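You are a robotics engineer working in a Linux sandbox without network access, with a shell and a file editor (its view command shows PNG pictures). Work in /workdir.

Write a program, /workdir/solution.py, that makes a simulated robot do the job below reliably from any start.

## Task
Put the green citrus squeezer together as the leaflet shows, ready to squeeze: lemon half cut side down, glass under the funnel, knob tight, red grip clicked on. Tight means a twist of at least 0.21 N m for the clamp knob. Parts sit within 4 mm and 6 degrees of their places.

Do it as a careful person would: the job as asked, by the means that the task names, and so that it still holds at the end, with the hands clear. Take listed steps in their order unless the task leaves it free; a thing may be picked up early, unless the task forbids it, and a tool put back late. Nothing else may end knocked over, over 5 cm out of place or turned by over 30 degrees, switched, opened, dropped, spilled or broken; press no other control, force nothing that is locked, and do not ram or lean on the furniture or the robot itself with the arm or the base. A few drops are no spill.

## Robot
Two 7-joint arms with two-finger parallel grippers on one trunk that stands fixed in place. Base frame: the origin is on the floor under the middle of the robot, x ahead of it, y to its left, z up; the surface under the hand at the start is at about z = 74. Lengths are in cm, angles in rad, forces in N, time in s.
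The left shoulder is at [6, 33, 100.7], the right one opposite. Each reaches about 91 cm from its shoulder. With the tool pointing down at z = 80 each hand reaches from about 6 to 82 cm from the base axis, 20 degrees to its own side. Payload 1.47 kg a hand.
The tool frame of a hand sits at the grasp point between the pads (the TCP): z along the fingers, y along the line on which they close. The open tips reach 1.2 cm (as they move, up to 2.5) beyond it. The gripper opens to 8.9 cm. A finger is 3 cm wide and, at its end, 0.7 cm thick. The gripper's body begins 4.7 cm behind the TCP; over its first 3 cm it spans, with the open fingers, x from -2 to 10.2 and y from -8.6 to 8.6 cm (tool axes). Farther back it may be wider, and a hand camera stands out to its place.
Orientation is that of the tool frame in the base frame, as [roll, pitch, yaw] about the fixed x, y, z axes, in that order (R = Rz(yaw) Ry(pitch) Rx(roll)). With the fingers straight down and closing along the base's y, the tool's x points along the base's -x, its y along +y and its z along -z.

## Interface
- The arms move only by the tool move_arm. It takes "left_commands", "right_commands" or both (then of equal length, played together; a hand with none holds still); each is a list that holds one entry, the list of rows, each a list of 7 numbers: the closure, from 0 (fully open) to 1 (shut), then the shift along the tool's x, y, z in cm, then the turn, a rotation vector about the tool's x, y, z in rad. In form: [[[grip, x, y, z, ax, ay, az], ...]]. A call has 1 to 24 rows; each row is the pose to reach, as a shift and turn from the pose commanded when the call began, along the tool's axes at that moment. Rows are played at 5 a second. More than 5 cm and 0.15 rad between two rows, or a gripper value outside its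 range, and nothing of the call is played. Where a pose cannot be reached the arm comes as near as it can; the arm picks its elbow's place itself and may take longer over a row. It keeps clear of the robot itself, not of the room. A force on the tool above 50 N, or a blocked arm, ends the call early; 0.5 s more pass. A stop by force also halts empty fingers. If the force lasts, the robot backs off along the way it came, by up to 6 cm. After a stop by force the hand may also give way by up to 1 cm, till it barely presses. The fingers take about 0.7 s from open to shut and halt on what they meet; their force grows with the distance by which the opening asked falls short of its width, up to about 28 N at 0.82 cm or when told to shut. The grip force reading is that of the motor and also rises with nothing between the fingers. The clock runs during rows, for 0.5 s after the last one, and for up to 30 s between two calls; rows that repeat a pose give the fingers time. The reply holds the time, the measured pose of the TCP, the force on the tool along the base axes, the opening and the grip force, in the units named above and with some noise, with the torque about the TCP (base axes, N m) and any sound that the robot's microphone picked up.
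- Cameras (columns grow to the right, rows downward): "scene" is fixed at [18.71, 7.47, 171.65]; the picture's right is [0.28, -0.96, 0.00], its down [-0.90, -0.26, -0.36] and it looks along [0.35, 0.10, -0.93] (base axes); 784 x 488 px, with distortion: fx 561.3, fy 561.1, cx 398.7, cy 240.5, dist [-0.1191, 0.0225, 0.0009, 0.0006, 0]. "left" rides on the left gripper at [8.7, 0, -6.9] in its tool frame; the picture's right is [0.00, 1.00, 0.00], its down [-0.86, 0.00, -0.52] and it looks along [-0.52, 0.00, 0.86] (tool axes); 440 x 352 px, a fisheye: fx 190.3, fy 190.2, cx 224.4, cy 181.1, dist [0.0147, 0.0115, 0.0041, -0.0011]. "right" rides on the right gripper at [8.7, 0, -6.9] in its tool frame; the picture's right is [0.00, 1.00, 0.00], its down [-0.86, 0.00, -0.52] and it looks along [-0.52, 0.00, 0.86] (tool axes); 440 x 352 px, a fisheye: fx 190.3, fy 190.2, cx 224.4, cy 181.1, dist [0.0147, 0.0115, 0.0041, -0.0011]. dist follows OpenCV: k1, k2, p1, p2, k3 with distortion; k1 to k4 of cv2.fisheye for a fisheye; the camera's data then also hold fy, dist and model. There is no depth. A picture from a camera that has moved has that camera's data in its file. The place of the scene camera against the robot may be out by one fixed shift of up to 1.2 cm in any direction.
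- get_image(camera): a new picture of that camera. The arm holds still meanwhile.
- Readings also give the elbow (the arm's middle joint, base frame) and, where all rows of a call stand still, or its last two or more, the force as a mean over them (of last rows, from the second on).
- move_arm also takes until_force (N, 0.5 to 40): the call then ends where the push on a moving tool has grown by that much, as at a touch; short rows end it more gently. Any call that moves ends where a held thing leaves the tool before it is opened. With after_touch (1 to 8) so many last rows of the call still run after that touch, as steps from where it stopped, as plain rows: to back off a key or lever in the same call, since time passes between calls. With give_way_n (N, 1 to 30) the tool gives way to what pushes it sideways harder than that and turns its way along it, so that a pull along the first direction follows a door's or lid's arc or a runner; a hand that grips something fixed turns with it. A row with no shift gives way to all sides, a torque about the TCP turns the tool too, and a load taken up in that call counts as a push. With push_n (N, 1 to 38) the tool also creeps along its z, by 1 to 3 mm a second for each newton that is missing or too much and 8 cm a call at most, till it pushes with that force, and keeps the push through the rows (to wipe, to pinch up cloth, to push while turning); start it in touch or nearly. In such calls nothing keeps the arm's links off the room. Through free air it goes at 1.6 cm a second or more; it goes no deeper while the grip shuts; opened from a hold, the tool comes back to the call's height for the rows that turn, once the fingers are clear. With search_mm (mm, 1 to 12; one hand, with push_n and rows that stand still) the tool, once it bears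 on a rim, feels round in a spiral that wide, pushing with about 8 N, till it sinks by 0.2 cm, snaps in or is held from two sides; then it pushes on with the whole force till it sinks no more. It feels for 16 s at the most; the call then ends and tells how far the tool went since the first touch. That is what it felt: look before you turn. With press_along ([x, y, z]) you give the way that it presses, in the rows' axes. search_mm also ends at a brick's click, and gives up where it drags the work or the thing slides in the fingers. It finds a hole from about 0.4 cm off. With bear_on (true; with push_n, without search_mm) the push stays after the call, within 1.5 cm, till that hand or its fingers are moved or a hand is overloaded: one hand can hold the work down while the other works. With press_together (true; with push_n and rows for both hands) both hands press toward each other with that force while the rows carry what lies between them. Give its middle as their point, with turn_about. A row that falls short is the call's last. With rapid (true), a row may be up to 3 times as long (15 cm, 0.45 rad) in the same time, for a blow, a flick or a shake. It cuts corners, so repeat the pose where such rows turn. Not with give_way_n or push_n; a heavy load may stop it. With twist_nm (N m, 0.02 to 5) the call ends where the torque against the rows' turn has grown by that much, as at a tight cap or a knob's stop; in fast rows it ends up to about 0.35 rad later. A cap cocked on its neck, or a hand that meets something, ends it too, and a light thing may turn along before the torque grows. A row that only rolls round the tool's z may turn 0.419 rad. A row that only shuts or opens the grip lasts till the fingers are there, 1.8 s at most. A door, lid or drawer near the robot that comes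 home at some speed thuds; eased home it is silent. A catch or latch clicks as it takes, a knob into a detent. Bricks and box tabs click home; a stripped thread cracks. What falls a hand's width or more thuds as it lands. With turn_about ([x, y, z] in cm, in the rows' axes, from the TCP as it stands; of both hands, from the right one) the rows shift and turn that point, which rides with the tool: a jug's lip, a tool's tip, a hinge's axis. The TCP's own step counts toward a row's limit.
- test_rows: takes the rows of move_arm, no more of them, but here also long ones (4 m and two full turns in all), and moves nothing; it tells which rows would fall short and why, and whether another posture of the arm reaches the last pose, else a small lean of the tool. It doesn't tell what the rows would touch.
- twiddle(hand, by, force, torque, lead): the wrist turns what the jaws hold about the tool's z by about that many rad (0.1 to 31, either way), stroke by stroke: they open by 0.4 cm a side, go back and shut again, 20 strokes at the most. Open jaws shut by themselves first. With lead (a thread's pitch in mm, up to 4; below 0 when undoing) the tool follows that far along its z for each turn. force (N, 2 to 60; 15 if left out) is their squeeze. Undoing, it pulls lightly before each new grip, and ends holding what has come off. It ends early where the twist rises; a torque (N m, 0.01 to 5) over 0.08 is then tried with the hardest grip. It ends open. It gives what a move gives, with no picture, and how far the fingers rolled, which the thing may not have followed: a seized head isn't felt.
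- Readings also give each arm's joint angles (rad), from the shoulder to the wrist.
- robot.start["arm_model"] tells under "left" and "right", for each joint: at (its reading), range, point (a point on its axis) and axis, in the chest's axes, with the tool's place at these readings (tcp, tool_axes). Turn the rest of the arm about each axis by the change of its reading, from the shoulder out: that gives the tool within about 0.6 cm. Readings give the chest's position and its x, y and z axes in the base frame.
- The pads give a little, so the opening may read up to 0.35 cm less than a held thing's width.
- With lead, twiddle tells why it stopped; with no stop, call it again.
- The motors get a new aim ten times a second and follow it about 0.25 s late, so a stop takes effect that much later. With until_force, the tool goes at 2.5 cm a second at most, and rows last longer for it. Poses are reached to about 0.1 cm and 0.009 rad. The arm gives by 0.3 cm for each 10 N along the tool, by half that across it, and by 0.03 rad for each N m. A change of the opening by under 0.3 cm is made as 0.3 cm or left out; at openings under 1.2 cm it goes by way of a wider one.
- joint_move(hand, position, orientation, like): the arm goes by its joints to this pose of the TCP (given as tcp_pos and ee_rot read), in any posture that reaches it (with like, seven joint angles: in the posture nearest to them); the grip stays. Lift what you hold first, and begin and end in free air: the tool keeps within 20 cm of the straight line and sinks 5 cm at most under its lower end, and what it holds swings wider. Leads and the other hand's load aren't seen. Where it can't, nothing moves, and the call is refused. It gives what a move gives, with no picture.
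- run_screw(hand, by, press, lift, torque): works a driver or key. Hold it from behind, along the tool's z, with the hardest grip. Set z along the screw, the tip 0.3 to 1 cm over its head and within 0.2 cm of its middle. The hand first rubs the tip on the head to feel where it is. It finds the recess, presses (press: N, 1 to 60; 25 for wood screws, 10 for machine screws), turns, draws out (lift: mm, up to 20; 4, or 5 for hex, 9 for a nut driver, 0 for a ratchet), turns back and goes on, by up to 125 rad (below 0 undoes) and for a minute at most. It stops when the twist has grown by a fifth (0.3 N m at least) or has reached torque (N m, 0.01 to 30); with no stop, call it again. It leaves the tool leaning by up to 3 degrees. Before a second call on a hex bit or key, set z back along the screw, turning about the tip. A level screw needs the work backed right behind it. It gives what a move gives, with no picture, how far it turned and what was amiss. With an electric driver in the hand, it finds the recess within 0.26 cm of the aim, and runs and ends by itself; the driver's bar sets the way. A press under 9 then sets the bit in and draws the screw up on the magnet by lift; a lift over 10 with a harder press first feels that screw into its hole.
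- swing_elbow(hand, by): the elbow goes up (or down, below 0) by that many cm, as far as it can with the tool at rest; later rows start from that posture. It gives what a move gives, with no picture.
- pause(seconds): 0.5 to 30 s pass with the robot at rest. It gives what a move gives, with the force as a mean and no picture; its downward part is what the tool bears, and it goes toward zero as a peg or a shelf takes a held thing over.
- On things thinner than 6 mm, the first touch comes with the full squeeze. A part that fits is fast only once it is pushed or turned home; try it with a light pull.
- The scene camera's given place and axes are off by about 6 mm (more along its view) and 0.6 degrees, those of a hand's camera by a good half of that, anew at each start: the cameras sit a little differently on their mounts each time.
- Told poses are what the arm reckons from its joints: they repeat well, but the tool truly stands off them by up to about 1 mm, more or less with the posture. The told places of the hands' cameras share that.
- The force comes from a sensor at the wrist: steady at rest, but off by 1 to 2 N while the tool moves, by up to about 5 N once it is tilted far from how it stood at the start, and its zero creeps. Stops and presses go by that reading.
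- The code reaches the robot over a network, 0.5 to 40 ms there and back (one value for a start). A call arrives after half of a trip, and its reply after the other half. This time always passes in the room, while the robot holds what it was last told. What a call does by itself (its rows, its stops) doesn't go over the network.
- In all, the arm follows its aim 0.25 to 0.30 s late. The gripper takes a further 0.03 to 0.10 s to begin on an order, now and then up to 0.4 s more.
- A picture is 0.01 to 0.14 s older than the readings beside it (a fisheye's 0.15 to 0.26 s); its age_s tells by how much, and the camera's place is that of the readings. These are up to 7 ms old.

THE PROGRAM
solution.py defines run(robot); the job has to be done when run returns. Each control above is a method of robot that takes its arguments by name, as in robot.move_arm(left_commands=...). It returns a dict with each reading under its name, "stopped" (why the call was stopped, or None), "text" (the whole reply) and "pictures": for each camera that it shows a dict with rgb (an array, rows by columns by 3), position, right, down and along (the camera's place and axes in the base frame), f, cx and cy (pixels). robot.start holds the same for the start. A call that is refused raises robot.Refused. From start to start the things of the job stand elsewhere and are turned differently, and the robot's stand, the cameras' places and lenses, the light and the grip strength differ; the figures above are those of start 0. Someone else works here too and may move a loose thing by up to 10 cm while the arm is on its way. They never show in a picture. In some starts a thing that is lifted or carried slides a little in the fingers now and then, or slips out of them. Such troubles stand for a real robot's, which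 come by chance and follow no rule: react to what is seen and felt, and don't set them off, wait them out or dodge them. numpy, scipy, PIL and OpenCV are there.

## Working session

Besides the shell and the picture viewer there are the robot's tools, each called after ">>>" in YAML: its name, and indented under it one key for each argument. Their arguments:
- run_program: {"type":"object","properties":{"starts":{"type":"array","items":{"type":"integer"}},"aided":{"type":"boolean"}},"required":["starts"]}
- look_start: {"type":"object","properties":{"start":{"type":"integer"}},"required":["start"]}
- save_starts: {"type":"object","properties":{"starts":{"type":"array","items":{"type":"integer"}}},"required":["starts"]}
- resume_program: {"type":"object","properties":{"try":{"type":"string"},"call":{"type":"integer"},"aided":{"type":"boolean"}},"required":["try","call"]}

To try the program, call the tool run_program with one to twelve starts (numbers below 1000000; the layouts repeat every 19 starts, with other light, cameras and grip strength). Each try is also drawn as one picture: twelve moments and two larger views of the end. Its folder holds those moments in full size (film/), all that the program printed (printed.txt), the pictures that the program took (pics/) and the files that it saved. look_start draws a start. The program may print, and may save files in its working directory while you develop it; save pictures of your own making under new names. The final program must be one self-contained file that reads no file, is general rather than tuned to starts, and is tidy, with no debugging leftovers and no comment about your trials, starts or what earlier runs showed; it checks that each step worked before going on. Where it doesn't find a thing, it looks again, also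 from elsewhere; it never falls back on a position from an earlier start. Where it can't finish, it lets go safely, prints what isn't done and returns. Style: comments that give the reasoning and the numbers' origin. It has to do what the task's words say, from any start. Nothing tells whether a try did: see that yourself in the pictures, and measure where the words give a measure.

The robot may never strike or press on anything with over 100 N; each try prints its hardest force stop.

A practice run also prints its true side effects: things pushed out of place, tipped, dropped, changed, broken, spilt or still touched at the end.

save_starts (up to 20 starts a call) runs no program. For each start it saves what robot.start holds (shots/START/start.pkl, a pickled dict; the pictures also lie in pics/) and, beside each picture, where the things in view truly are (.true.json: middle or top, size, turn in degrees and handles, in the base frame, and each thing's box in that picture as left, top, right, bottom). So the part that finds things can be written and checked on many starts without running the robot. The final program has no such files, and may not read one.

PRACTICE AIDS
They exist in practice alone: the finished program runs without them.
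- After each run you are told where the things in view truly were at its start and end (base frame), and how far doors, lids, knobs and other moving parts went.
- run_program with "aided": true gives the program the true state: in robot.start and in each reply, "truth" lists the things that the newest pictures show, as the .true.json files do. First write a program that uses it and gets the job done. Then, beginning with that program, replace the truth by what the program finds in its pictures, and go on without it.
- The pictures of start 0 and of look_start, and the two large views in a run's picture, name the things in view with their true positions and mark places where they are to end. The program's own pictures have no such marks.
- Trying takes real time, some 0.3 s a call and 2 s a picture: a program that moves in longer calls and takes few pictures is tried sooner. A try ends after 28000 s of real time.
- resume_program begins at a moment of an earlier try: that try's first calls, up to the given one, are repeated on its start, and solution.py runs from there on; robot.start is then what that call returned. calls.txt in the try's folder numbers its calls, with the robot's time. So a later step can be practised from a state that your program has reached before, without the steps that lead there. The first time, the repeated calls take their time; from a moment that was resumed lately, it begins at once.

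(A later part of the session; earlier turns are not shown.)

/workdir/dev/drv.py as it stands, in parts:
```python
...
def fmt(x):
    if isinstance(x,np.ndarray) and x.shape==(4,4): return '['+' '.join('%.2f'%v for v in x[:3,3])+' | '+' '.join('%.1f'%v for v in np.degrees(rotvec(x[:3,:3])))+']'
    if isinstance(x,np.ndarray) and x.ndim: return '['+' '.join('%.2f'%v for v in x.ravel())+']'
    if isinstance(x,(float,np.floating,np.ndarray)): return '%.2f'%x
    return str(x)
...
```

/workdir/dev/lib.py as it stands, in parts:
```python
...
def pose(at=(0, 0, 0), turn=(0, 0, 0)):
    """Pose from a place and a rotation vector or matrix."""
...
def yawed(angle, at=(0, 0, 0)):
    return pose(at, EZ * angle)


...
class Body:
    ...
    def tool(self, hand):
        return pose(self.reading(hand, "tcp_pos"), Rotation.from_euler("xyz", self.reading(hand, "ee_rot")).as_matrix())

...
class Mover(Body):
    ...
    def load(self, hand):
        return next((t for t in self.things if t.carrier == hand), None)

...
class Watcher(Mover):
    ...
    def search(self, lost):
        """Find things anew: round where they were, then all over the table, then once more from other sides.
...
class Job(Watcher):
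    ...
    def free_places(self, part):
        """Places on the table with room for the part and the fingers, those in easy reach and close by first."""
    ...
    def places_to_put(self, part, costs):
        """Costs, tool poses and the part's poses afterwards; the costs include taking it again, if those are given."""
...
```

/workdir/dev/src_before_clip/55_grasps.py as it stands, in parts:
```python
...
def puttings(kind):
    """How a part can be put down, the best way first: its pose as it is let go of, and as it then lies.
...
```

>>> run_program:
  starts: [206,207,208,209]
  aided: true

```text
start 206: the program ran to its end; ended at 1195 s after 439 calls; force stops 0; side effects: none; picture: runs/092_start206/film.png
truly, at the start (base frame, cm): squeezer stand middle [57.8, 6.3, 85.8], turned -82.0 degrees; drip dish middle [71.6, 19.6, 74.7], turned 94.0 degrees; juice glass middle [51.0, 37.6, 76.8], turned 6.0 degrees; spacer sleeve middle [48.6, 23.3, 76.4], turned 159.0 degrees; spacer sleeve middle [42.6, 6.7, 76.4], turned 17.0 degrees; funnel bracket middle [51.1, 48.3, 74.9], turned 87.0 degrees; juice funnel middle [73.3, 3.7, 76.2], turned -53.0 degrees; round strainer middle [51.8, -12.5, 74.8], turned -112.0 degrees; small lemon half middle [39.9, -4.6, 75.7], turned -30.0 degrees; squeezer head middle [48.0, -25.1, 78.1], turned -129.0 degrees; lever rod middle [67.1, -16.0, 74.7], turned 87.0 degrees; clamp knob middle [59.8, -21.1, 75.0], turned 119.0 degrees; lever grip middle [60.0, -12.2, 75.2], turned -154.0 degrees
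truly, at the end (base frame, cm): squeezer stand middle [57.8, 6.3, 85.8], turned -82.0 degrees; drip dish middle [56.3, 6.2, 76.1], turned -79.0 degrees; juice glass middle [56.3, 6.1, 78.5], turned -103.0 degrees; spacer sleeve middle [48.6, 23.3, 76.4], turned 159.0 degrees; funnel bracket middle [58.1, 6.3, 84.4], turned -82.0 degrees; juice funnel middle [56.3, 6.2, 84.2], turned -120.0 degrees; round strainer middle [56.3, 6.2, 86.6], turned 17.0 degrees; small lemon half middle [36.0, -50.2, 75.7], turned 156.0 degrees; squeezer head middle [48.0, -25.1, 78.1], turned -129.0 degrees; lever rod middle [67.1, -16.0, 74.7], turned 87.0 degrees; clamp knob middle [59.8, -21.1, 75.0], turned 119.0 degrees; lever grip middle [60.0, -12.2, 75.2], turned -154.0 degrees; crank knob middle [46.2, 55.5, 75.6], turned -90.0 degrees; mill paddle middle [45.2, 66.0, 78.7], turned -90.0 degrees; crown nut middle [55.2, 55.5, 74.8], turned -90.0 degrees; thumb nut middle [55.2, 62.0, 74.6], turned -90.0 degrees
STUCK 6lemon 426 no way for the right hand dish:80 glass:19 sleeve:22 bracket:68 funnel:30 strainer:97

start 207: the program ran to its end; ended at 3133 s after 1229 calls; force stops 0; side effects: squeezer bracket is still touched; picture: runs/092_start207/film.png
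truly, at the start (base frame, cm): squeezer stand middle [54.9, 0.3, 85.8], turned -91.0 degrees; drip dish middle [45.2, 17.7, 74.7], turned -160.0 degrees; juice glass middle [44.5, 35.8, 76.8], turned -108.0 degrees; spacer sleeve middle [44.3, -10.2, 76.4], turned 16.0 degrees; spacer sleeve middle [35.4, 2.4, 76.4], turned -128.0 degrees; funnel bracket middle [64.7, 29.9, 74.9], turned 16.0 degrees; juice funnel middle [63.3, 13.7, 76.2], turned 37.0 degrees; round strainer middle [35.6, -32.1, 74.8], turned 101.0 degrees; small lemon half middle [64.6, -11.4, 75.7], turned 93.0 degrees; squeezer head middle [46.2, -25.1, 78.1], turned -163.0 degrees; lever rod middle [71.3, -28.1, 74.7], turned 104.0 degrees; clamp knob middle [52.2, -13.3, 75.0], turned -111.0 degrees; lever grip middle [58.4, -17.7, 75.2], turned 31.0 degrees; citrus squeezer leaflet middle [86.1, 4.2, 87.3], turned -86.0 degrees; crank knob middle [41.2, 45.5, 75.6], turned -90.0 degrees
truly, at the end (base frame, cm): squeezer stand middle [18.6, 7.7, 78.7], turned -92.0 degrees; drip dish middle [24.0, 7.7, 71.1], turned -90.0 degrees; juice glass middle [21.7, 7.7, 71.9], turned 114.0 degrees; spacer sleeve middle [25.2, 7.4, 78.9], turned -38.0 degrees; spacer sleeve middle [20.4, 7.5, 83.4], turned 27.0 degrees; funnel bracket middle [19.8, 7.8, 78.0], turned -93.0 degrees; juice funnel middle [18.6, 7.9, 76.5], turned 86.0 degrees; round strainer middle [16.8, 7.9, 78.1], turned -100.0 degrees; small lemon half middle [15.8, 7.9, 78.6], turned 92.0 degrees; squeezer head middle [13.0, 7.1, 85.0], turned -92.0 degrees; lever rod middle [8.7, 4.5, 90.5], turned 73.0 degrees; clamp knob middle [13.6, 7.4, 89.9], turned 5.0 degrees; lever grip middle [58.3, -19.3, 75.2], turned -157.0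 degrees; mill paddle middle [40.2, 56.0, 78.7], turned -90.0 degrees; crank knob middle [41.2, 45.5, 75.6], turned -90.0 degrees; thumb nut middle [50.2, 52.0, 74.6], turned -90.0 degrees
STUCK 10rod 1226 the stand is nowhere to be seen dish:81 glass:20 sleeve:23 bracket:92 funnel:37 strainer:100 lemon:126 sleeve:24 head:24 knob:200

start 208: the program ran to its end; ended at 3095 s after 1217 calls; force stops 1, the hardest at 58 N; side effects: none; picture: runs/092_start208/film.png
truly, at the start (base frame, cm): squeezer stand middle [63.2, 5.0, 85.8], turned -90.0 degrees; drip dish middle [49.5, 9.6, 74.7], turned 90.0 degrees; juice glass middle [72.0, 38.4, 76.8], turned 93.0 degrees; spacer sleeve middle [68.4, 19.0, 76.4], turned 2.0 degrees; spacer sleeve middle [51.2, -1.3, 76.4], turned 166.0 degrees; funnel bracket middle [77.5, 23.9, 74.9], turned -87.0 degrees; juice funnel middle [51.4, 42.5, 76.2], turned 174.0 degrees; round strainer middle [77.9, 2.7, 74.8], turned -79.0 degrees; small lemon half middle [54.9, -23.9, 75.7], turned 173.0 degrees; squeezer head middle [54.3, -12.6, 78.1], turned 59.0 degrees; lever rod middle [81.4, -18.0, 74.7], turned 85.0 degrees; clamp knob middle [67.9, -7.8, 75.0], turned 104.0 degrees; lever grip middle [45.1, -0.7, 75.2], turned -14.0 degrees; crank knob middle [51.2, 50.5, 75.6], turned -90.0 degrees
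truly, at the end (base frame, cm): squeezer stand middle [75.5, -15.9, 81.0], turned 137.0 degrees; drip dish middle [86.8, -15.7, 74.7], turned 34.0 degrees; juice glass middle [104.0, -19.7, 76.3], turned -137.0 degrees; spacer sleeve middle [78.9, -12.3, 76.6], turned 42.0 degrees; spacer sleeve middle [74.4, -17.0, 76.2], turned 138.0 degrees; funnel bracket middle [76.5, -14.9, 80.8], turned 137.0 degrees; juice funnel middle [75.3, -16.3, 82.2], turned 21.0 degrees; round strainer middle [73.8, -17.8, 81.1], turned 117.0 degrees; squeezer head middle [69.4, -21.6, 79.7], turned 137.0 degrees; lever rod middle [60.7, -26.2, 74.7], turned -126.0 degrees; clamp knob middle [68.0, -23.9, 75.7], turned 135.0 degrees; lever grip middle [16.8, 8.5, 5.8], turned -104.0 degrees; crank knob middle [51.2, 50.5, 75.6], turned -90.0 degrees; mill paddle middle [50.2, 61.0, 78.7], turned -90.0 degrees; crown nut middle [60.2, 50.5, 74.8], turned -90.0 degrees; thumb nut middle [60.2, 57.0, 74.6], turned -90.0 degrees
STUCK 10rod 1215 the stand is nowhere to be seen dish:77 glass:21 sleeve:22 bracket:151 funnel:23 strainer:106 lemon:91 sleeve:25 head:30 knob:262

start 209: the program ran to its end; ended at 2144 s after 996 calls; force stops 0; side effects: none; picture: runs/092_start209/film.png
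truly, at the start (base frame, cm): squeezer stand middle [57.6, 10.0, 85.8], turned -87.0 degrees; drip dish middle [40.8, 22.4, 74.7], turned 119.0 degrees; juice glass middle [38.8, 44.5, 76.8], turned 64.0 degrees; spacer sleeve middle [66.4, 32.8, 76.4], turned 38.0 degrees; spacer sleeve middle [49.8, 21.1, 76.4], turned -106.0 degrees; funnel bracket middle [52.4, 47.2, 74.9], turned 87.0 degrees; juice funnel middle [57.9, 34.1, 76.2], turned -44.0 degrees; round strainer middle [36.4, -17.1, 74.8], turned 117.0 degrees; small lemon half middle [45.3, -11.2, 75.7], turned 104.0 degrees; squeezer head middle [53.2, -2.5, 78.1], turned -95.0 degrees; lever rod middle [60.6, -15.5, 74.7], turned 69.0 degrees; clamp knob middle [40.6, 2.9, 75.0], turned 63.0 degrees; lever grip middle [66.3, -5.0, 75.2], turned 137.0 degrees
truly, at the end (base frame, cm): squeezer stand middle [57.7, 9.9, 85.8], turned -88.0 degrees; drip dish middle [56.3, 9.8, 76.1], turned -82.0 degrees; juice glass middle [56.2, 9.8, 78.5], turned 65.0 degrees; spacer sleeve middle [62.4, 10.0, 87.8], turned -37.0 degrees; spacer sleeve middle [62.4, 10.0, 81.2], turned -45.0 degrees; funnel bracket middle [58.0, 9.9, 84.5], turned -89.0 degrees; juice funnel middle [56.3, 9.8, 84.4], turned 153.0 degrees; round strainer middle [56.3, 9.8, 86.7], turned -39.0 degrees; small lemon half middle [56.3, 9.8, 87.8], turned -123.0 degrees; squeezer head middle [58.5, 9.3, 94.3], turned -89.0 degrees; lever rod middle [60.0, 6.9, 101.0], turned 93.0 degrees; clamp knob middle [62.4, 10.0, 97.2], turned -118.0 degrees; lever grip middle [62.3, 6.9, 106.8], turned -96.0 degrees; crank knob middle [41.2, 60.5, 75.6], turned -90.0 degrees; crown nut middle [50.2, 60.5, 74.8], turned -90.0 degrees; cup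 deck middle [55.7, -60.8, 75.7], turned -90.0 degrees
DONE dish:122 glass:21 sleeve:21 bracket:74 funnel:21 strainer:100 lemon:90 sleeve:24 head:22 knob:333 rod:37 grip:77
```

```bash
cd /workdir && for s in 207 208; do echo "=== $s"; grep -B9 -A26 "== state 10" runs/092_start$s/notes.txt | grep -v "  near" | cut -c1-165; done
```

```text
=== 207
 758 p163   1844    twist 1.62 0.08 3.17 7 [-1.20 0.80 4.20]
 760 p163   1846    twist 1.70 0.15 3.12 8 [-1.10 0.40 4.00]
 762 p163   1848    twist 1.78 0.19 3.12 8 [-2.80 1.60 6.10]
 764 p163   1849    twist 1.86 0.25 3.12 8 [-0.60 0.90 5.20]
 766 p163   1851    twist 1.94 0.29 3.08 8 [-1.60 0.80 4.90]
 768 p163   1853    twist 2.01 0.29 3.08 8 [-1.40 1.30 5.20]
 770 p163   1854    twist 2.10 0.28 3.08 8 [-2.90 1.60 5.40]
 772 p163   1856    twist 2.17 0.50 3.08 8 [-0.70 0.10 4.30]
 774 p163   1859    opened 38.19 0.48
 776 p163   1862 == state 10 call 776 cpu 245
 785 p166   1889 restand 3 0.61 [0.06 -0.12 0.00]
 793 p168   1916 host head 2 0.49 [0.01 -0.02 0.06 | 0.5 0.1 -0.4]
 797 p168   1935 reach rod right 8 11 [70.54 -29.60 83.08] tilt 0.23 cost 0.28
 798 p169   1935 hover rod 0.76 [-0.01 0.16 0.34 | -2.9 -0.0 -0.1] [0.51 0.57]
 798 p169   1935        true-mine [-0.24 -0.08 -0.01] yaw 104.0 tilt 92
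 802 p169   1943 closed rod 0.99 28.10
 806 p171   1946 hold 56.40 59.98 [0.01 -0.00 -0.05 | 0.0 0.6 -0.1] [0.03 -0.01 -0.07]
 806 p171   1946        true-mine [0.00 0.04 -0.03] yaw 110.0 tilt 92
 810 p172   1959 hold 69.64 72.78 [0.02 -0.00 -0.01 | 0.0 -0.6 -0.0] [-0.00 -0.00 0.00]
 810 p172   1959        true-mine [-0.04 -0.04 -0.03] yaw 85.0 tilt 20
 810 p172   1959 stand 0.00 0.00 0.00 [0.00 0.00 0.00]
 813 p172   1962      >> move_arm {'stopped': "stopped in row 6 (right hand): the force on the tool changed by as much as was asked; the commanded pose now lies on t
 814 p172   1963      >> move_arm {'stopped': "stopped in row 3 (right hand): the force on the tool changed by as much as was asked; the commanded pose now lies on t
 814 p172   1963 lowered 1.95 [-2.70 1.00 0.50]
 815 p172   1978      >> move_arm {'the right tool went since the first touch': [-0.18, -1.02, 0.02]}
 815 p172   1978 searched [0.08 0.99 -0.09 | -1.5 0.2 -89.4] 
 815 p172   1978 lowered -0.09 [6.90 5.40 1.70]
 818 p173   1982 seated 1 0.40 [0.39 -0.18 0.02] 0.00
 824 p175   1996 seated 3 0.38 [0.66 -0.46 0.05] 0.00
 843 p181   2056        true-mine [-34.80 -22.34 26.32] yaw 75.0 tilt 22 | stand true-mine [0.31 -0.72 -0.29] yaw -97.0 tilt 0
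 843 p181   2056 TROUBLE the rod has fallen off None []
 843 p181   2056    LIES rod [2.47 3.89 26.93] 22
 852 p184   2085 restand 3 0.44 [0.41 -0.68 -0.12]
 867 p188   2131 host head 2 0.45 [-0.09 0.02 0.04 | 0.7 -0.5 -0.7]
 867 p188   2131 TROUBLE the rod not where expected None []
=== 208
 864 p190   2111    twist 2.06 0.25 3.08 8 [1.40 -0.80 4.60]
 866 p190   2113    twist 2.14 0.17 3.08 8 [-1.50 0.80 6.50]
 868 p190   2115    twist 2.22 0.09 3.08 7 [2.90 -0.70 3.10]
 870 p190   2117    opened 38.16 0.22
 873 p192   2121 knob 2.36 0.37 [-0.03 0.02 -0.02 -0.05] -0.03 [-0.80 -0.40 -0.10] true-mine [0.05 -0.04 0.05] yaw -56.0 tilt 0
 877 p192   2126    twist 0.08 0.08 3.15 6 [1.50 0.60 1.60]
 879 p192   2128    twist 0.16 0.18 3.11 8 [-0.50 0.80 4.30]
 881 p192   2130    twist 0.24 0.37 3.08 8 [-2.70 0.70 3.60]
 883 p192   2132    opened 48.16 0.36
 885 p192   2135 == state 10 call 885 cpu 222
 894 p195   2157 restand 3 0.63 [0.06 -0.01 -0.01]
 902 p197   2184 host head 2 0.58 [-0.06 -0.01 -0.04 | 0.4 0.5 -0.3]
 906 p197   2201 reach rod right 27 9 [79.56 -22.50 83.02] tilt 24.12 cost 2.83
 907 p198   2201 hover rod 0.84 [0.01 0.48 -0.29 | -0.0 0.0 -0.0] [0.62 0.70]
 907 p198   2201        true-mine [-0.16 -0.29 -0.01] yaw 85.0 tilt 92
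 911 p198   2209 closed rod 1.01 27.90
 915 p200   2212 hold 34.72 46.93 [0.20 0.01 -0.03 | -0.1 -7.9 0.0] [-0.23 0.02 -0.22]
 915 p200   2212        true-mine [-0.10 -0.27 0.04] yaw 127.0 tilt 92
 918 p201   2222 hold 38.51 64.03 [0.39 -0.00 -0.19 | 0.0 -1.9 0.0] [0.28 -0.00 -0.23]
 918 p201   2222        true-mine [0.08 0.09 0.41] yaw 26.0 tilt 20
 918 p201   2222 stand 0.78 0.73 7.54 [0.03 -0.01 0.00]
 921 p201   2225      >> move_arm {'stopped': "stopped in row 7 (right hand): the force on the tool changed by as much as was asked; the commanded pose now lies on t
 922 p201   2227      >> move_arm {'stopped': "stopped in row 4 (right hand): the force on the tool changed by as much as was asked; the commanded pose now lies on t
 922 p201   2227 lowered 1.85 [0.60 0.30 4.00]
 923 p201   2245      >> move_arm {'the right tool went since the first touch': [-0.4, -1.07, -0.17]}
 923 p201   2245 searched [0.20 1.12 -0.62 | -1.4 -0.4 -152.2] 
 923 p201   2245 lowered -0.62 [1.60 0.80 8.40]
 926 p202   2249 seated 1 0.32 [-0.11 -0.02 -0.01] 0.00
 933 p204   2268 seated 3 0.39 [0.16 -0.45 -0.15] 0.00
 938 p206   2280        true-mine [1.49 3.60 26.32] yaw 20.0 tilt 22 | stand true-mine [-0.04 -0.66 -0.26] yaw -95.0 tilt 0
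 938 p206   2280 TROUBLE the rod has fallen off None []
 938 p206   2280    LIES rod [2.83 3.89 26.96] 22
 948 p209   2309 restand 3 0.11 [0.49 0.41 -0.01]
 963 p213   2357 host head 2 0.56 [0.11 -0.07 0.03 | -0.3 0.1 1.4]
 967 p213   2378 reach rod right 16 4 [62.67 -3.82 81.61] tilt 44.98 cost 8.61
 968 p214   2378 hover rod 0.06 [0.02 -0.34 -0.59 | 5.7 -0.0 0.2] [0.06 0.05]
```

```bash
cd /workdir && python3 - <<'E'
import glob,re
names='dish glass sleeve bracket funnel strainer lemon sleeve head knob rod grip x'.split(); n={}
for f in sorted(glob.glob('runs/0[4-9]*/notes.txt')):
    L=open(f).read().splitlines(); k=None
    for i,l in enumerate(L):
        m=re.search(r'closed (\w+)',l)
        if m: k=m[1]
        if ' lowered ' in l and 'searched' not in L[i-1]: n[k]=n.get(k,0)+1
        if ' searched ' in l:
            prev=[x for x in L[:i] if ' lowered ' in x][-1]; dt=int(l.split()[2])-int(prev.split()[2])
            print(f[5:-10].replace('_start',':'),k,prev.split('lowered ')[1],dt,'s',l.split('searched ')[1].split('|')[0],'sank' if 'it sank' in L[i-1] else L[i-1].split('>>')[-1][10:70])
print(n)
E
for s in 207 208; do echo "=== $s"; awk '/has fallen off/{p=1} p' runs/092_start$s/notes.txt | grep "TROUBLE\|>>\|restand\|reach" | cut -c1-110 | head -16; done; grep -n "def feel" -A16 src/60_body.py; grep -n "class Step" -A32 src/55_grasps.py
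```

```text
045:100 sleeve 17.04 [1.30 0.30 -0.40] 13 s [0.01 0.02 8.98  {'stops so far': '1, the hardest at 50 N'}
045:100 head 0.61 [1.00 3.10 -4.00] 18 s [-0.32 -0.08 0.05  {'the left tool went since the first touch': [-0.07, 0.27, -
045:101 bracket 11.99 [4.60 -0.40 -1.20] 12 s [-0.13 -0.08 4.58     459 lowered 11.99 [4.60 -0.40 -1.20]
045:101 bracket 3.22 [4.10 -0.10 -0.60] 17 s [-0.17 -0.10 -0.14  sank
045:101 head 5.64 [-1.10 -0.70 -2.10] 7 s [0.18 -0.10 0.02  sank
045:101 knob 1.40 [-0.20 0.10 0.60] 3 s [0.05 -0.09 0.73  sank
045:102 bracket 9.35 [3.50 -0.90 -1.10] 13 s [0.17 0.01 2.49     419 lowered 9.35 [3.50 -0.90 -1.10]
045:102 sleeve 10.54 [-0.50 -0.20 0.30] 13 s [-0.03 -0.01 2.51    1207 lowered 10.54 [-0.50 -0.20 0.30]
045:104 head 5.62 [-0.10 0.30 -3.30] 6 s [0.05 0.00 0.11  sank
045:104 knob 1.29 [-0.30 0.10 -0.20] 3 s [-0.07 0.10 0.68  sank
045:105 bracket 10.17 [2.40 -2.40 -0.80] 13 s [-0.08 0.07 2.19     319 lowered 10.17 [2.40 -2.40 -0.80]
056:106 bracket 10.64 [-1.20 -0.80 -3.50] 7 s [0.02 -0.02 6.92  sank
056:106 bracket 0.94 [0.20 -0.60 -1.90] 5 s [0.01 -0.02 0.12  sank
056:106 head 1.08 [0.30 0.20 -3.80] 18 s [0.08 -0.01 0.07  {'the left tool went since the first touch': [-0.09, 0.06, 0
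056:106 rod 1.05 [1.00 -1.30 0.30] 13 s [-0.03 0.28 0.52  sank
056:106 rod 0.46 [1.50 -1.60 0.40] 12 s [-0.03 0.40 -0.02  sank
056:107 bracket 12.16 [1.90 0.70 -1.90] 9 s [0.09 0.01 4.18  {'the left tool went since the first touch': [0.01, 0.03, -7
056:107 head 5.63 [1.80 -0.30 -2.10] 7 s [0.01 0.04 0.11  sank
056:107 knob 1.34 [-0.30 -0.40 0.00] 5 s [0.06 0.08 0.68  sank
056:108 head 1.04 [0.20 0.30 -3.20] 10 s [-0.06 0.03 0.01  sank
056:108 knob 1.42 [-0.40 -0.60 -0.10] 5 s [-0.13 0.01 0.73  sank
056:108 rod 2.02 [-0.10 1.60 -1.80] 4 s [-0.14 -0.04 -0.14  sank
056:109 sleeve 17.00 [-0.50 -0.30 -1.80] 12 s [0.03 -0.06 9.02     282 lowered 17.00 [-0.50 -0.30 -1.80]
056:109 sleeve 7.95 [-1.50 0.30 -1.70] 13 s [0.04 -0.06 0.01     297 lowered 7.95 [-1.50 0.30 -1.70]
056:109 bracket 12.24 [-0.20 0.20 -1.60] 13 s [-0.06 -0.03 4.23     382 lowered 12.24 [-0.20 0.20 -1.60]
056:109 knob 1.29 [-0.80 0.20 -0.20] 3 s [0.04 -0.11 0.67  sank
056:109 rod 2.04 [3.40 3.50 -0.80] 4 s [0.04 -0.12 -0.01  sank
056:110 bracket 4.65 [-1.00 -0.90 -0.50] 12 s [-0.02 0.01 0.05  sank
056:110 knob 1.39 [-0.20 -0.70 0.20] 3 s [-0.15 -0.01 0.71  sank
056:111 sleeve 17.08 [1.50 0.00 -2.80] 13 s [-0.05 -0.07 9.02     252 lowered 17.08 [1.50 0.00 -2.80]
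057:112 head 4.20 [1.40 -0.60 -3.20] 9 s [-0.12 0.00 0.04  sank
057:112 knob 1.31 [-1.00 0.10 0.00] 3 s [0.13 -0.05 0.70  sank
057:113 knob 1.65 [0.20 0.70 -0.30] 3 s [0.15 -0.05 0.98  sank
057:113 rod 2.41 [0.50 -0.10 0.70] 17 s [-0.00 -0.12 2.18  {'the right tool went since the first touch': [-0.11, 0.05, 
057:113 rod 2.18 [0.70 -0.30 0.90] 17 s [0.03 -0.14 1.95  {'the right tool went since the first touch': [-0.12, -0.06,
057:114 bracket 0.52 [5.60 -2.30 -2.90] 18 s [-0.17 0.07 -0.00  {'the left tool went since the first touch': [0.07, -0.06, -
057:116 bracket 12.13 [1.80 1.30 0.60] 8 s [0.09 0.02 5.46  {'the left tool went since the first touch': [-0.03, 0.13, -
057:116 bracket 4.26 [1.10 -1.80 -3.80] 24 s [0.07 -0.07 -0.09  {'the left tool went since the first touch': [0.04, -0.08, -
057:117 sleeve 16.99 [-0.90 -0.70 0.20] 12 s [-0.04 -0.07 9.02     302 lowered 16.99 [-0.90 -0.70 0.20]
057:117 sleeve 2.84 [-2.70 0.10 -1.80] 21 s [-0.02 0.17 -0.09  {'the left tool went since the first touch': [-0.02, -0.11, 
057:117 head 2.09 [0.00 0.20 -3.50] 20 s [-0.08 0.10 -0.00  {'the left tool went since the first touch': [0.11, -0.13, -
059:118 sleeve 17.16 [0.90 0.50 0.30] 8 s [-0.08 -0.18 9.12  {'the left tool went since the first touch': [0.02, 0.04, -7
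059:118 bracket 12.14 [4.40 -1.30 -2.30] 13 s [-0.16 -0.04 4.24     421 lowered 12.14 [4.40 -1.30 -2.30]
059:119 sleeve 2.97 [-2.10 -3.40 1.80] 22 s [0.08 -0.28 -0.04  {'the left tool went since the first touch': [-0.32, 0.02, -
059:119 bracket 12.10 [-0.70 -3.20 1.60] 3 s [0.24 0.02 11.41  sank
059:119 bracket 11.40 [-0.10 -1.00 1.80] 7 s [0.19 -0.07 11.33  sank
059:119 bracket 11.45 [-0.40 -1.20 2.00] 20 s [0.09 0.02 3.66  {'the left tool went since the first touch': [0.06, -0.07, -
059:119 bracket 2.91 [-1.00 -0.90 0.80] 21 s [-0.05 -0.05 -0.33  {'the left tool went since the first touch': [-0.17, 0.15, 0
059:119 head 5.46 [0.30 0.90 -2.40] 8 s [-0.16 -0.03 -0.08  sank
059:119 knob 1.14 [0.50 0.90 0.50] 6 s [-0.13 0.06 0.52  sank
059:120 head 5.45 [-1.30 0.00 -3.40] 7 s [0.14 0.06 0.03  sank
059:120 knob 1.27 [0.00 -0.10 -0.10] 3 s [0.11 -0.02 0.62  sank
059:121 bracket 8.22 [-2.10 -0.70 -4.50] 13 s [0.02 0.02 0.67     444 lowered 8.22 [-2.10 -0.70 -4.50]
059:121 head 2.09 [-2.30 0.00 -3.60] 11 s [-0.17 0.02 0.03  sank
059:121 knob 1.33 [-0.20 0.00 0.40] 3 s [-0.13 -0.00 0.69  sank
059:121 rod 2.22 [-2.00 1.30 -3.70] 19 s [-0.06 0.36 0.26  {'the left tool went since the first touch': [-0.17, 0.46, -
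059:122 bracket 1.12 [-1.10 0.40 -0.30] 8 s [-0.02 -0.05 -0.12  sank
059:122 sleeve 10.37 [0.40 -0.40 -0.10] 9 s [0.16 0.01 2.39  {'the right tool went since the first touch': [-0.04, 0.03, 
059:122 head 5.55 [3.40 0.50 -1.50] 8 s [-0.08 -0.03 0.03  sank
059:122 knob 1.29 [0.70 -0.20 -0.60] 3 s [0.04 0.02 0.68  sank
059:122 rod 2.03 [2.20 0.70 -0.80] 3 s [0.03 -0.05 -0.01  sank
076:123 head 5.75 [-0.30 -0.30 -1.80] 4 s [0.20 0.06 4.67  sank
076:123 head 4.66 [0.00 -1.00 -2.60] 17 s [0.06 0.10 0.07  sank
079:142 sleeve 14.57 [-0.10 -3.30 -0.70] 9 s [-0.28 0.01 7.89  {'the left tool went since the first touch': [-0.01, -0.12, 
079:145 sleeve 16.94 [-1.50 -0.60 1.10] 12 s [0.04 0.12 8.83     575 lowered 16.94 [-1.50 -0.60 1.10]
079:145 bracket 12.31 [-1.00 -0.20 -0.10] 8 s [0.11 0.12 4.35  {'the left tool went since the first touch': [-0.16, -0.11, 
079:146 bracket 12.28 [-1.90 0.20 -1.60] 9 s [-0.14 0.00 4.31  {'the left tool went since the first touch': [-0.11, 0.07, -
082:202 bracket 12.21 [-1.50 0.20 0.50] 10 s [0.08 -0.03 4.23  {'the left tool went since the first touch': [-0.12, 0.08, -
082:202 head 5.67 [0.50 1.20 -2.40] 8 s [0.26 -0.00 0.07  sank
082:204 bracket 10.84 [-0.20 1.10 -0.90] 12 s [0.03 -0.06 2.77     760 lowered 10.84 [-0.20 1.10 -0.90]
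082:205 head 5.56 [-0.50 0.30 -2.30] 20 s [-0.10 0.20 0.01  {'the left tool went since the first touch': [-0.17, -0.11, 
082:205 knob 1.38 [0.40 0.50 -2.10] 6 s [0.01 0.12 0.64  sank
091:1025 bracket 9.24 [0.10 0.20 -0.30] 10 s [0.02 -0.03 1.28  {'the left tool went since the first touch': [-0.01, 0.03, -
091:1025 bracket 1.09 [-0.40 0.60 0.00] 18 s [0.06 -0.08 -0.14  {'the left tool went since the first touch': [-0.03, 0.06, -
091:1025 sleeve 10.40 [-0.10 0.40 2.20] 9 s [-0.23 0.03 2.28  {'the left tool went since the first touch': [0.19, 0.02, -8
091:1025 knob 1.34 [-0.70 0.70 0.80] 4 s [0.12 -0.08 0.66  sank
091:1034 bracket 12.13 [-0.60 -0.50 -0.30] 9 s [0.08 -0.00 4.13  {'the right tool went since the first touch': [-0.09, -0.07,
091:1034 head 1.95 [-0.10 -1.10 -2.70] 10 s [-0.17 0.01 -0.06  sank
091:1034 knob 1.36 [0.50 -0.70 -3.10] 3 s [0.09 0.03 0.72  sank
091:1034 grip 2.64 [2.10 0.50 -3.30] 6 s [0.18 -0.17 0.20  sank
091:1052 head 5.64 [-0.60 -0.20 -3.00] 24 s [-0.23 -0.01 0.04  {'the left tool went since the first touch': [-0.19, 0.04, -
091:150 bracket 12.21 [-0.20 -0.50 -0.90] 13 s [0.04 0.03 4.25     473 lowered 12.21 [-0.20 -0.50 -0.90]
092:207 sleeve 17.07 [-1.70 0.60 0.90] 8 s [0.04 0.02 9.08  {'the right tool went since the first touch': [-0.09, 0.05, 
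092:207 bracket 12.31 [0.00 1.00 -1.20] 11 s [0.08 0.05 4.33  {'the right tool went since the first touch': [-0.07, -0.07,
092:207 rod 1.95 [-2.70 1.00 0.50] 15 s [0.08 0.99 -0.09  {'the right tool went since the first touch': [-0.18, -1.02,
092:208 sleeve 10.34 [-0.70 0.00 -1.10] 13 s [0.05 0.02 2.30    1567 lowered 10.34 [-0.70 0.00 -1.10]
092:208 rod 1.85 [0.60 0.30 4.00] 18 s [0.20 1.12 -0.62  {'the right tool went since the first touch': [-0.4, -1.07, 
092:209 head 1.80 [-1.10 0.00 -3.50] 7 s [0.02 -0.01 0.05  sank
{'lemon': 44, 'glass': 45, 'sleeve': 87, 'bracket': 62, 'funnel': 42, 'head': 37, 'knob': 33, 'rod': 38, 'grip': 31}
=== 207
 843 p181   2056 TROUBLE the rod has fallen off None []
 852 p184   2085 restand 3 0.44 [0.41 -0.68 -0.12]
 867 p188   2131 TROUBLE the rod not where expected None []
 904 p201   2234 restand 3 0.46 [-0.07 0.10 0.01]
 905 p201   2237      >> move_arm {'stopped': "stopped in row 13 (right hand): the force on the tool changed b
 916 p205   2263 TROUBLE the rod not where expected None []
1004 p234   2545 restand 3 0.62 [-0.17 -0.01 0.00]
1020 p239   2594 restand 3 0.10 [1.13 -0.24 0.09]
1035 p245   2626 TROUBLE the stand is nowhere to be seen None []
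1051 p250   2673 restand 3 0.10 [0.96 -0.55 0.01]
1066 p256   2705 TROUBLE the stand is nowhere to be seen None []
1083 p261   2756 restand 3 0.09 [0.50 -0.88 -0.02]
1098 p267   2788 TROUBLE the stand is nowhere to be seen None []
1115 p272   2840 restand 3 0.10 [0.96 -0.50 -0.04]
1130 p278   2872 TROUBLE the stand is nowhere to be seen None []
1147 p283   2923 restand 3 0.11 [0.93 -0.99 0.01]
=== 208
 938 p206   2280 TROUBLE the rod has fallen off None []
 948 p209   2309 restand 3 0.11 [0.49 0.41 -0.01]
 967 p213   2378 reach rod right 16 4 [62.67 -3.82 81.61] tilt 44.98 cost 8.61
 968 p214   2378 TROUBLE the rod not where expected None []
 978 p216   2409      >> move_arm {'stopped': 'stopped in row 8 (right hand): the force on the tool passed its
 980 p216   2416      >> move_arm {'heard': 'thud'}
1029 p232   2571 restand 3 0.04 [0.03 -0.38 -0.06]
1047 p238   2628 TROUBLE the stand is nowhere to be seen None ['thud']
1056 p241   2652 restand 3 0.05 [-0.94 0.10 0.03]
1071 p247   2693 TROUBLE the stand is nowhere to be seen None ['thud']
1080 p250   2717 restand 3 0.05 [0.15 -0.63 -0.05]
1095 p256   2759 TROUBLE the stand is nowhere to be seen None ['thud']
1104 p259   2783 restand 3 0.05 [-0.49 0.01 0.01]
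1119 p265   2824 TROUBLE the stand is nowhere to be seen None ['thud']
1128 p268   2848 restand 3 0.05 [0.25 -0.85 -0.03]
1143 p274   2890 TROUBLE the stand is nowhere to be seen None ['thud']
69:    def feel(self, hand, way, enough=0.15, force=4.0):
70-        """Go slowly along the way until something is met; returns the distance that is left.
71-
72-        A stop takes effect a row late: rows of 2.5 mm keep what that adds under 20 N, and they are half as long over
73-        the last stretch, where a touch is expected and is enough. Before that a stop counts only when it repeats,
74-        as the force reading wanders while the tool moves.
75-        """
76-        end, left = self.tool(hand)[:3, 3] + way, np.linalg.norm(way)
77-        for attempt in range(10):
78-            here, near, goal = (shifted(self.tool(hand), far * unit(way)) for far in (0, max(left - enough, 0), left))
79-            stopped = self.play(hand, straight(here, near, 0.25) + straight(near, goal, 0.125), until_force=force)
80-            before, left = left, (end - self.tool(hand)[:3, 3]) @ unit(way)
81-            if not stopped or left < enough or (attempt and before - left < 0.15):
82-                break
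83-        return left
84-
85-    def settle(self, hand, goal):
147:class Step:
148-    def __init__(self, part, host, place):
149-        self.part, self.host, self.place = part, host, place
150-        self.lead = LEAD_IN.get(part.kind, STUD_TOP - place[2, 3])
151-        self.short = STOP_SHORT.get(part.kind, 0.0)
152-        self.turns = SEAT_TURNS.get(part.kind, ROUND)
153-
154-    @property
155-    def seat(self):
156-        return self.host.pose @ self.place
157-
158-    def tool_at(self, height, turn, hold):
159-        """The tool's pose with the part this far above its seat; hold is the tool's pose in the part's frame."""
160-        return self.seat @ turn @ pose((0, 0, height)) @ hold
161-
162-    def stops(self, turn, hold):
163-        """Tool poses with the part in, let go of, half-way in and over its seat."""
164-        inserted = self.tool_at(self.short, turn, hold)
165-        above = [self.tool_at(f * (self.lead + 1.5), turn, hold) for f in (0.5, 1)]
166-        return [inserted, backed(inserted, RETREAT)] + above
167-
168-
169-def backed(T, by):
170-    return T @ pose((0, 0, -by))
171-
172-
173-def in_and_out(over, way):
174-    """The path on which a tool takes a part from over its place along that way, and then retreats."""
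175-    there = shifted(over, way)
176-    return straight(over, there) + straight(there, backed(there, RETREAT))
177-
178-
179-def ease(arm, rest, stops, room, gap):
```

```bash
cd /workdir && awk '/== state 6/{p=1} p' runs/092_start206/notes.txt | grep "TROUBLE\|DROP\|LIES\|reach\|hover\|closed" | cut -c1-120 | head -24; grep -n "LEAD_IN =\|STOP_SHORT =\|CLEARNESS =" -A1 src/*.py | cut -c1-190; python3 - <<'E'
import glob,re
sc={}
for f in sorted(glob.glob('runs/0[5-9]*/notes.txt')):
    k=None
    for l in open(f):
        m=re.search(r'closed (\w+)',l)
        if m: k=m[1]
        m=re.search(r'seated (\d) ([\d.]+)',l)
        if m and k in('rod','head','sleeve','bracket','grip'): sc.setdefault((k,m[1]),[]).append(float(m[2]))
for k,v in sorted(sc.items()): print(k,len(v),sorted(v)[:7])
E
grep -h "felt\|afloat\| ends " runs/092_*/notes.txt | cut -c1-90
```

```text
 377 p86     946 reach lemon left 0 8 [39.88 -4.59 82.83] tilt 0.24 cost 1.45
 378 p87     946 hover lemon 0.92 [-0.03 -0.03 -0.01 | -0.0 0.0 0.0] [0.92]
 387 p87     958 closed lemon 4.75 11.80
 392 p89     968 DROP lemon [13.50 4.89 4.49]
 394 p89     970 TROUBLE the lemon not where expected None []
 408 p93    1037    LIES lemon [13.76 4.96 2.35] 21
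 410 p93    1078 reach lemon right 0 8 [50.41 -1.99 83.42] tilt 17.24 cost 50.12
 411 p94    1078 hover lemon 0.67 [-0.04 -0.14 -0.01 | 0.0 -0.0 -0.0] [0.67]
 420 p94    1092 closed lemon 4.73 8.90
 426 p96    1108 TROUBLE no way for the right hand None []
 426 p96    1108    LIES lemon [13.76 4.96 6.35] 21
 426 p96    1108 TROUBLE no way for the right hand None []
 426 p96    1108    LIES lemon [13.76 4.96 6.35] 21
 426 p96    1108 TROUBLE no way for the right hand None []
 426 p96    1108    LIES lemon [13.76 4.96 6.35] 21
 426 p96    1108 TROUBLE no way for the right hand None []
 426 p96    1108    LIES lemon [13.76 4.96 6.35] 21
 426 p96    1108 TROUBLE no way for the right hand None []
 426 p96    1108    LIES lemon [13.76 4.96 6.35] 21
 426 p96    1108 TROUBLE no way for the right hand None []
 426 p96    1108    LIES lemon [13.76 4.96 6.35] 21
 426 p96    1108 TROUBLE no way for the right hand None []
 426 p96    1108    LIES lemon [13.76 4.96 6.35] 21
 426 p96    1108 TROUBLE no way for the right hand None []
src/30_parts.py:179:CLEARNESS = defaultdict(lambda: 1.0, glass=0.65)  # the glass's edges get that share of the others' support
src/30_parts.py-180-SILHOUETTES = dict(SHAPES, stand=base_shape(), glass=Shape().lathe([(2.1, 0), (2.64, 5.62)]))
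--
src/55_grasps.py:140:LEAD_IN = dict(dish=0.45, glass=1.3, funnel=3.4, strainer=0.8, lemon=1.5, knob=STUD_TOP - SHOULDER,
src/55_grasps.py-141-               rod=ROD_DEPTH, grip=GRIP_DEPTH)
src/55_grasps.py:142:STOP_SHORT = dict(lemon=1.47, strainer=0.1, knob=0.7, grip=0.2)
src/55_grasps.py-143-HOVER = 6.5  # from this far back the open fingers clear the part that they are to take
('bracket', '1') 35 [0.57, 0.58, 0.58, 0.59, 0.59, 0.59, 0.6]
('bracket', '3') 1 [0.62]
('grip', '1') 26 [0.58, 0.63, 0.67, 0.68, 0.72, 0.73, 0.73]
('grip', '3') 11 [0.53, 0.6, 0.61, 0.62, 0.63, 0.63, 0.64]
('head', '0') 7 [0.0, 0.0, 0.0, 0.0, 0.0, 0.0, 0.0]
('head', '1') 31 [0.45, 0.46, 0.49, 0.49, 0.49, 0.52, 0.53]
('head', '2') 7 [0.15, 0.16, 0.17, 0.18, 0.18, 0.19, 0.19]
('rod', '1') 29 [0.32, 0.4, 0.41, 0.42, 0.49, 0.5, 0.54]
('rod', '3') 15 [0.38, 0.39, 0.46, 0.48, 0.52, 0.53, 0.54]
('sleeve', '1') 64 [0.56, 0.61, 0.64, 0.67, 0.68, 0.69, 0.69]
('sleeve', '3') 2 [0.68, 0.68]
 115 p29     342 felt True -1.69 [0.70 0.60 0.30]
 343 p80     882 felt True -1.73 [1.20 0.90 0.00]
 106 p27     314 felt True -1.64 [0.40 -0.40 -0.20]
 369 p87     970 felt True -1.72 [1.20 -0.60 0.30]
 603 p135   1557 afloat 0.79 [-0.02 0.17 -0.08 | 6.4 -2.0 3.4]
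 624 p139   1601 ends right 0 26.00
 131 p36     368 felt True -1.73 [-0.20 0.10 0.30]
 444 p107   1232 felt True -1.69 [-0.10 0.20 0.90]
 677 p154   1819 ends right 0 -43.28
  72 p20     200 felt True -1.66 [0.30 -0.40 -0.60]
 127 p32     388 afloat 0.59 [0.19 0.20 -0.79 | 4.8 -11.8 2.0]
 152 p36     451 felt True -1.72 [0.00 -0.40 -0.20]
 380 p85    1009 felt True -1.77 [0.10 0.60 0.10]
 582 p127   1464 afloat 0.75 [-0.09 0.06 0.02 | -1.5 -2.0 8.8]
 584 p128   1466 ends right 0 16.30
 607 p132   1525 ends right 0 31.18
 925 p181   1976 ends right 0 -14.71
 959 p189   2063 ends right 0 -11.44
```

```bash
cd /workdir/dev && export OMP_NUM_THREADS=1 OPENBLAS_NUM_THREADS=1 && sed -n 179,216p ../src/55_grasps.py; grep -n "def puttings" -A16 ../src/*.py | cut -d- -f3- ; grep -n '"lemon"\|lemon=\|OVER_RIM' ../src/55_grasps.py; grep -n "class Room" -A26 ../src/50_arm.py | cut -d- -f2-; cat > n8.py <<'E'
from drv import *
j=pickle.load(open('/workdir/runs/092_start206/state_stuck.pkl','rb'))
for t in j.things: t.shape=t.shape or SHAPES[t.kind]
p=j.load('right'); print(fmt(p.pose@j.grasp.at),fmt(j.tool('right')))
print(len(j.places_to_put(p,None)),len(j.free_places(p)))
for put,lies in puttings('lemon'):
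    T=yawed(0,(50,-5,TABLE))@put@inv(p.pose); print(fmt(put),fmt(T),fmt(yawed(0,(50,-5,TABLE))@put@j.grasp.at))
E
python3 n8.py
```

```text
def ease(arm, rest, stops, room, gap):
    """Cost of having the tool at each row's poses in turn: 0 with room to spare, inf where it can't be done."""
    stops = np.array(stops)
    cost = np.full(len(stops), np.inf)
    alive = np.flatnonzero(np.linalg.norm(apply_each(stops[:, 0], (0, 0, -15)) - arm.shoulder, axis=1) < 84)
    if not len(alive):
        return cost
    Q, error = arm.solve(stops[alive, 0], rest)
    total = np.zeros(len(alive))
    for k in range(stops.shape[1]):
        if k:
            Q, error = arm.track(Q, stops[alive, k], 5)
        slack = arm.room(Q)
        keep = (error < 0.08) & (slack > 0.05)
        alive, Q, total, slack = alive[keep], Q[keep], total[keep], slack[keep]
        if not len(alive):
            return cost
        clear = room.clearance(*arm.balls(Q, gap))
        here = 3 * ((1 - np.minimum(slack / 0.6, 1)) ** 2 + (slack < 0.09) + (1 - np.minimum(clear / 1.2, 1)) ** 2)
        total = np.maximum(total, here + 0.04 * ((Q - rest)[:, :6] ** 2).sum(1))
        alive, Q, total = alive[clear > 0.05], Q[clear > 0.05], total[clear > 0.05]
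        if not len(alive):
            return cost
    cost[alive] = total
    return cost


def cheapest(costs, count):
    """The indices of so many of the lowest costs, without those of what can't be done."""
    return [i for i in np.argsort(costs)[:count] if np.isfinite(costs[i])]


def apply_each(poses, point):
    return poses[:, :3, :3] @ np.array(point, float) + poses[:, :3, 3]


def pick_stops(tool):
    return [tool, backed(tool, HOVER), shifted(tool, 4 * EZ)]
../src/55_grasps.py:118:def puttings(kind):
    """How a part can be put down, the best way first: its pose as it is let go of, and as it then lies.

    Where the fingers stand out beyond the part, it falls the last cm.
    """
    (usual, *fallen), (radius, leans) = rests(kind), LEANS.get(kind, (0, []))
    leaning = [turned_about(usual, sign * radius * EX, sign * np.radians(lean) * EY)
               for lean, sign in product(leans, (1, -1))]
    ways = [(at, usual) for at in [usual] + leaning] + [(at, at) for at in fallen]
    return [(shifted(put, height * EZ), lies) for put, lies in ways for height in (0.3, 1.2)]


def run_lengths(cycle):
    """For each entry of a closed ring of flags, how many set ones stand in an unbroken row with it."""
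    labels = ndimage.label(np.tile(cycle, 3))[0]
    return np.bincount(labels)[labels][len(cycle):-len(cycle)] * cycle

69:OVER_RIM = pinches(3.9, 1.55, (0, 6, -6), 2.0)  # for a lemon in the strainer, whose rim is 1.43 cm over its floor
85:    lemon=pinches(4.76, 0.08, (0,), 2.3) + pinches(4.66, 0.08, (-8, -4, 4, 8), 2.4, cost=1)
86:    + pinches(4.55, 0.08, [t for t in TILTS if abs(t) > 8], 2.5, cost=2) + OVER_RIM + rescues("lemon", 4.8, 0.2),
115:LEANS = dict(lemon=(2.44, [52]), dish=(2.7, [66, 72]), strainer=(3.07, [66, 72]))
140:LEAD_IN = dict(dish=0.45, glass=1.3, funnel=3.4, strainer=0.8, lemon=1.5, knob=STUD_TOP - SHOULDER,
142:STOP_SHORT = dict(lemon=1.47, strainer=0.1, knob=0.7, grip=0.2)
96:class Room:
    """What an arm must keep clear of: skin points, the table, the wall behind it, and the robot itself."""

    def __init__(self, points, wall, other_arm, shoulder):
        self.tree, self.wall, self.shoulder = cKDTree(points), wall, shoulder
        self.other = other_arm[other_arm[:, 3] > 2]

    def clearance(self, middles, radii, hand_count):
        gaps = np.empty(middles.shape[:2])
        for group in (radii < 1, (radii >= 1) & (radii < 3), radii >= 3):
            far = radii[group].max() + 3
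            distance = self.tree.query(middles[:, group], distance_upper_bound=far)[0]
            gaps[:, group] = np.minimum(distance, far)
        gaps = np.minimum(gaps, self.wall - middles[..., 0]) - radii
        # The table's height is well known, so fingertips and load may come close to it.
        above = middles[..., 2] - TABLE - radii
        gaps = np.minimum(gaps, np.where(radii < 1, np.maximum(above, 12 * above), above))
        large = radii > 2
        robot = np.linalg.norm(middles[:, large, None] - self.other[:, :3], axis=3) - self.other[:, 3]
        # The robot keeps some 3 cm from itself; the arm's own foot and shoulder are 9 cm thick.
        own = middles[:, :hand_count + 1] - self.shoulder
        own[..., 2] = np.maximum(own[..., 2] - 4, 0)
        own = np.linalg.norm(own, axis=2) - radii[:hand_count + 1] - 9
        return np.min([gaps.min(1), (robot.min(2) - radii[large]).min(1) - 3, own.min(1) - 1], 0).clip(max=3)


def straight(a, b, shift=ROW_SHIFT, turn=ROW_TURN):
[-0.07 -0.00 -0.71 | -0.1 1.6 0.2] [35.97 -49.98 107.98 | 85.9 -157.9 -0.0]
3 8
[0.00 0.00 0.30 | 0.0 0.0 0.0] [49.95 -5.00 75.97 | -0.3 178.4 -0.1] [50.00 -5.00 76.68 | 0.0 180.0 0.0]
[0.00 0.00 1.20 | 0.0 0.0 0.0] [49.95 -5.00 76.87 | -0.3 178.4 -0.1] [50.00 -5.00 77.58 | 0.0 180.0 0.0]
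[0.94 0.00 2.22 | 0.0 52.0 0.0] [52.22 -5.00 77.29 | 0.3 -129.6 -0.0] [52.81 -5.00 77.69 | -0.0 -128.0 -0.0]
[0.94 0.00 3.12 | 0.0 52.0 0.0] [52.22 -5.00 78.19 | 0.3 -129.6 -0.0] [52.81 -5.00 78.59 | -0.0 -128.0 -0.0]
[-0.94 0.00 2.22 | 0.0 -52.0 0.0] [47.71 -5.00 77.21 | -0.2 126.4 -0.2] [47.19 -5.00 77.69 | 0.0 128.0 0.0]
[-0.94 0.00 3.12 | 0.0 -52.0 0.0] [47.71 -5.00 78.11 | -0.2 126.4 -0.2] [47.19 -5.00 78.59 | 0.0 128.0 0.0]
[0.00 0.00 3.28 | 0.0 149.3 0.0] [50.90 -5.00 75.88 | 0.1 -32.3 -0.2] [51.21 -5.00 75.24 | 0.0 -30.7 0.0]
[0.00 0.00 4.18 | 0.0 149.3 0.0] [50.90 -5.00 76.78 | 0.1 -32.3 -0.2] [51.21 -5.00 76.14 | 0.0 -30.7 0.0]
[0.00 0.00 3.28 | 0.0 180.0 0.0] [50.05 -5.00 75.61 | 0.1 -1.6 -0.2] [50.00 -5.00 74.90 | 0.0 -0.0 0.0]
[0.00 0.00 4.18 | 0.0 180.0 0.0] [50.05 -5.00 76.51 | 0.1 -1.6 -0.2] [50.00 -5.00 75.80 | 0.0 -0.0 0.0]
```

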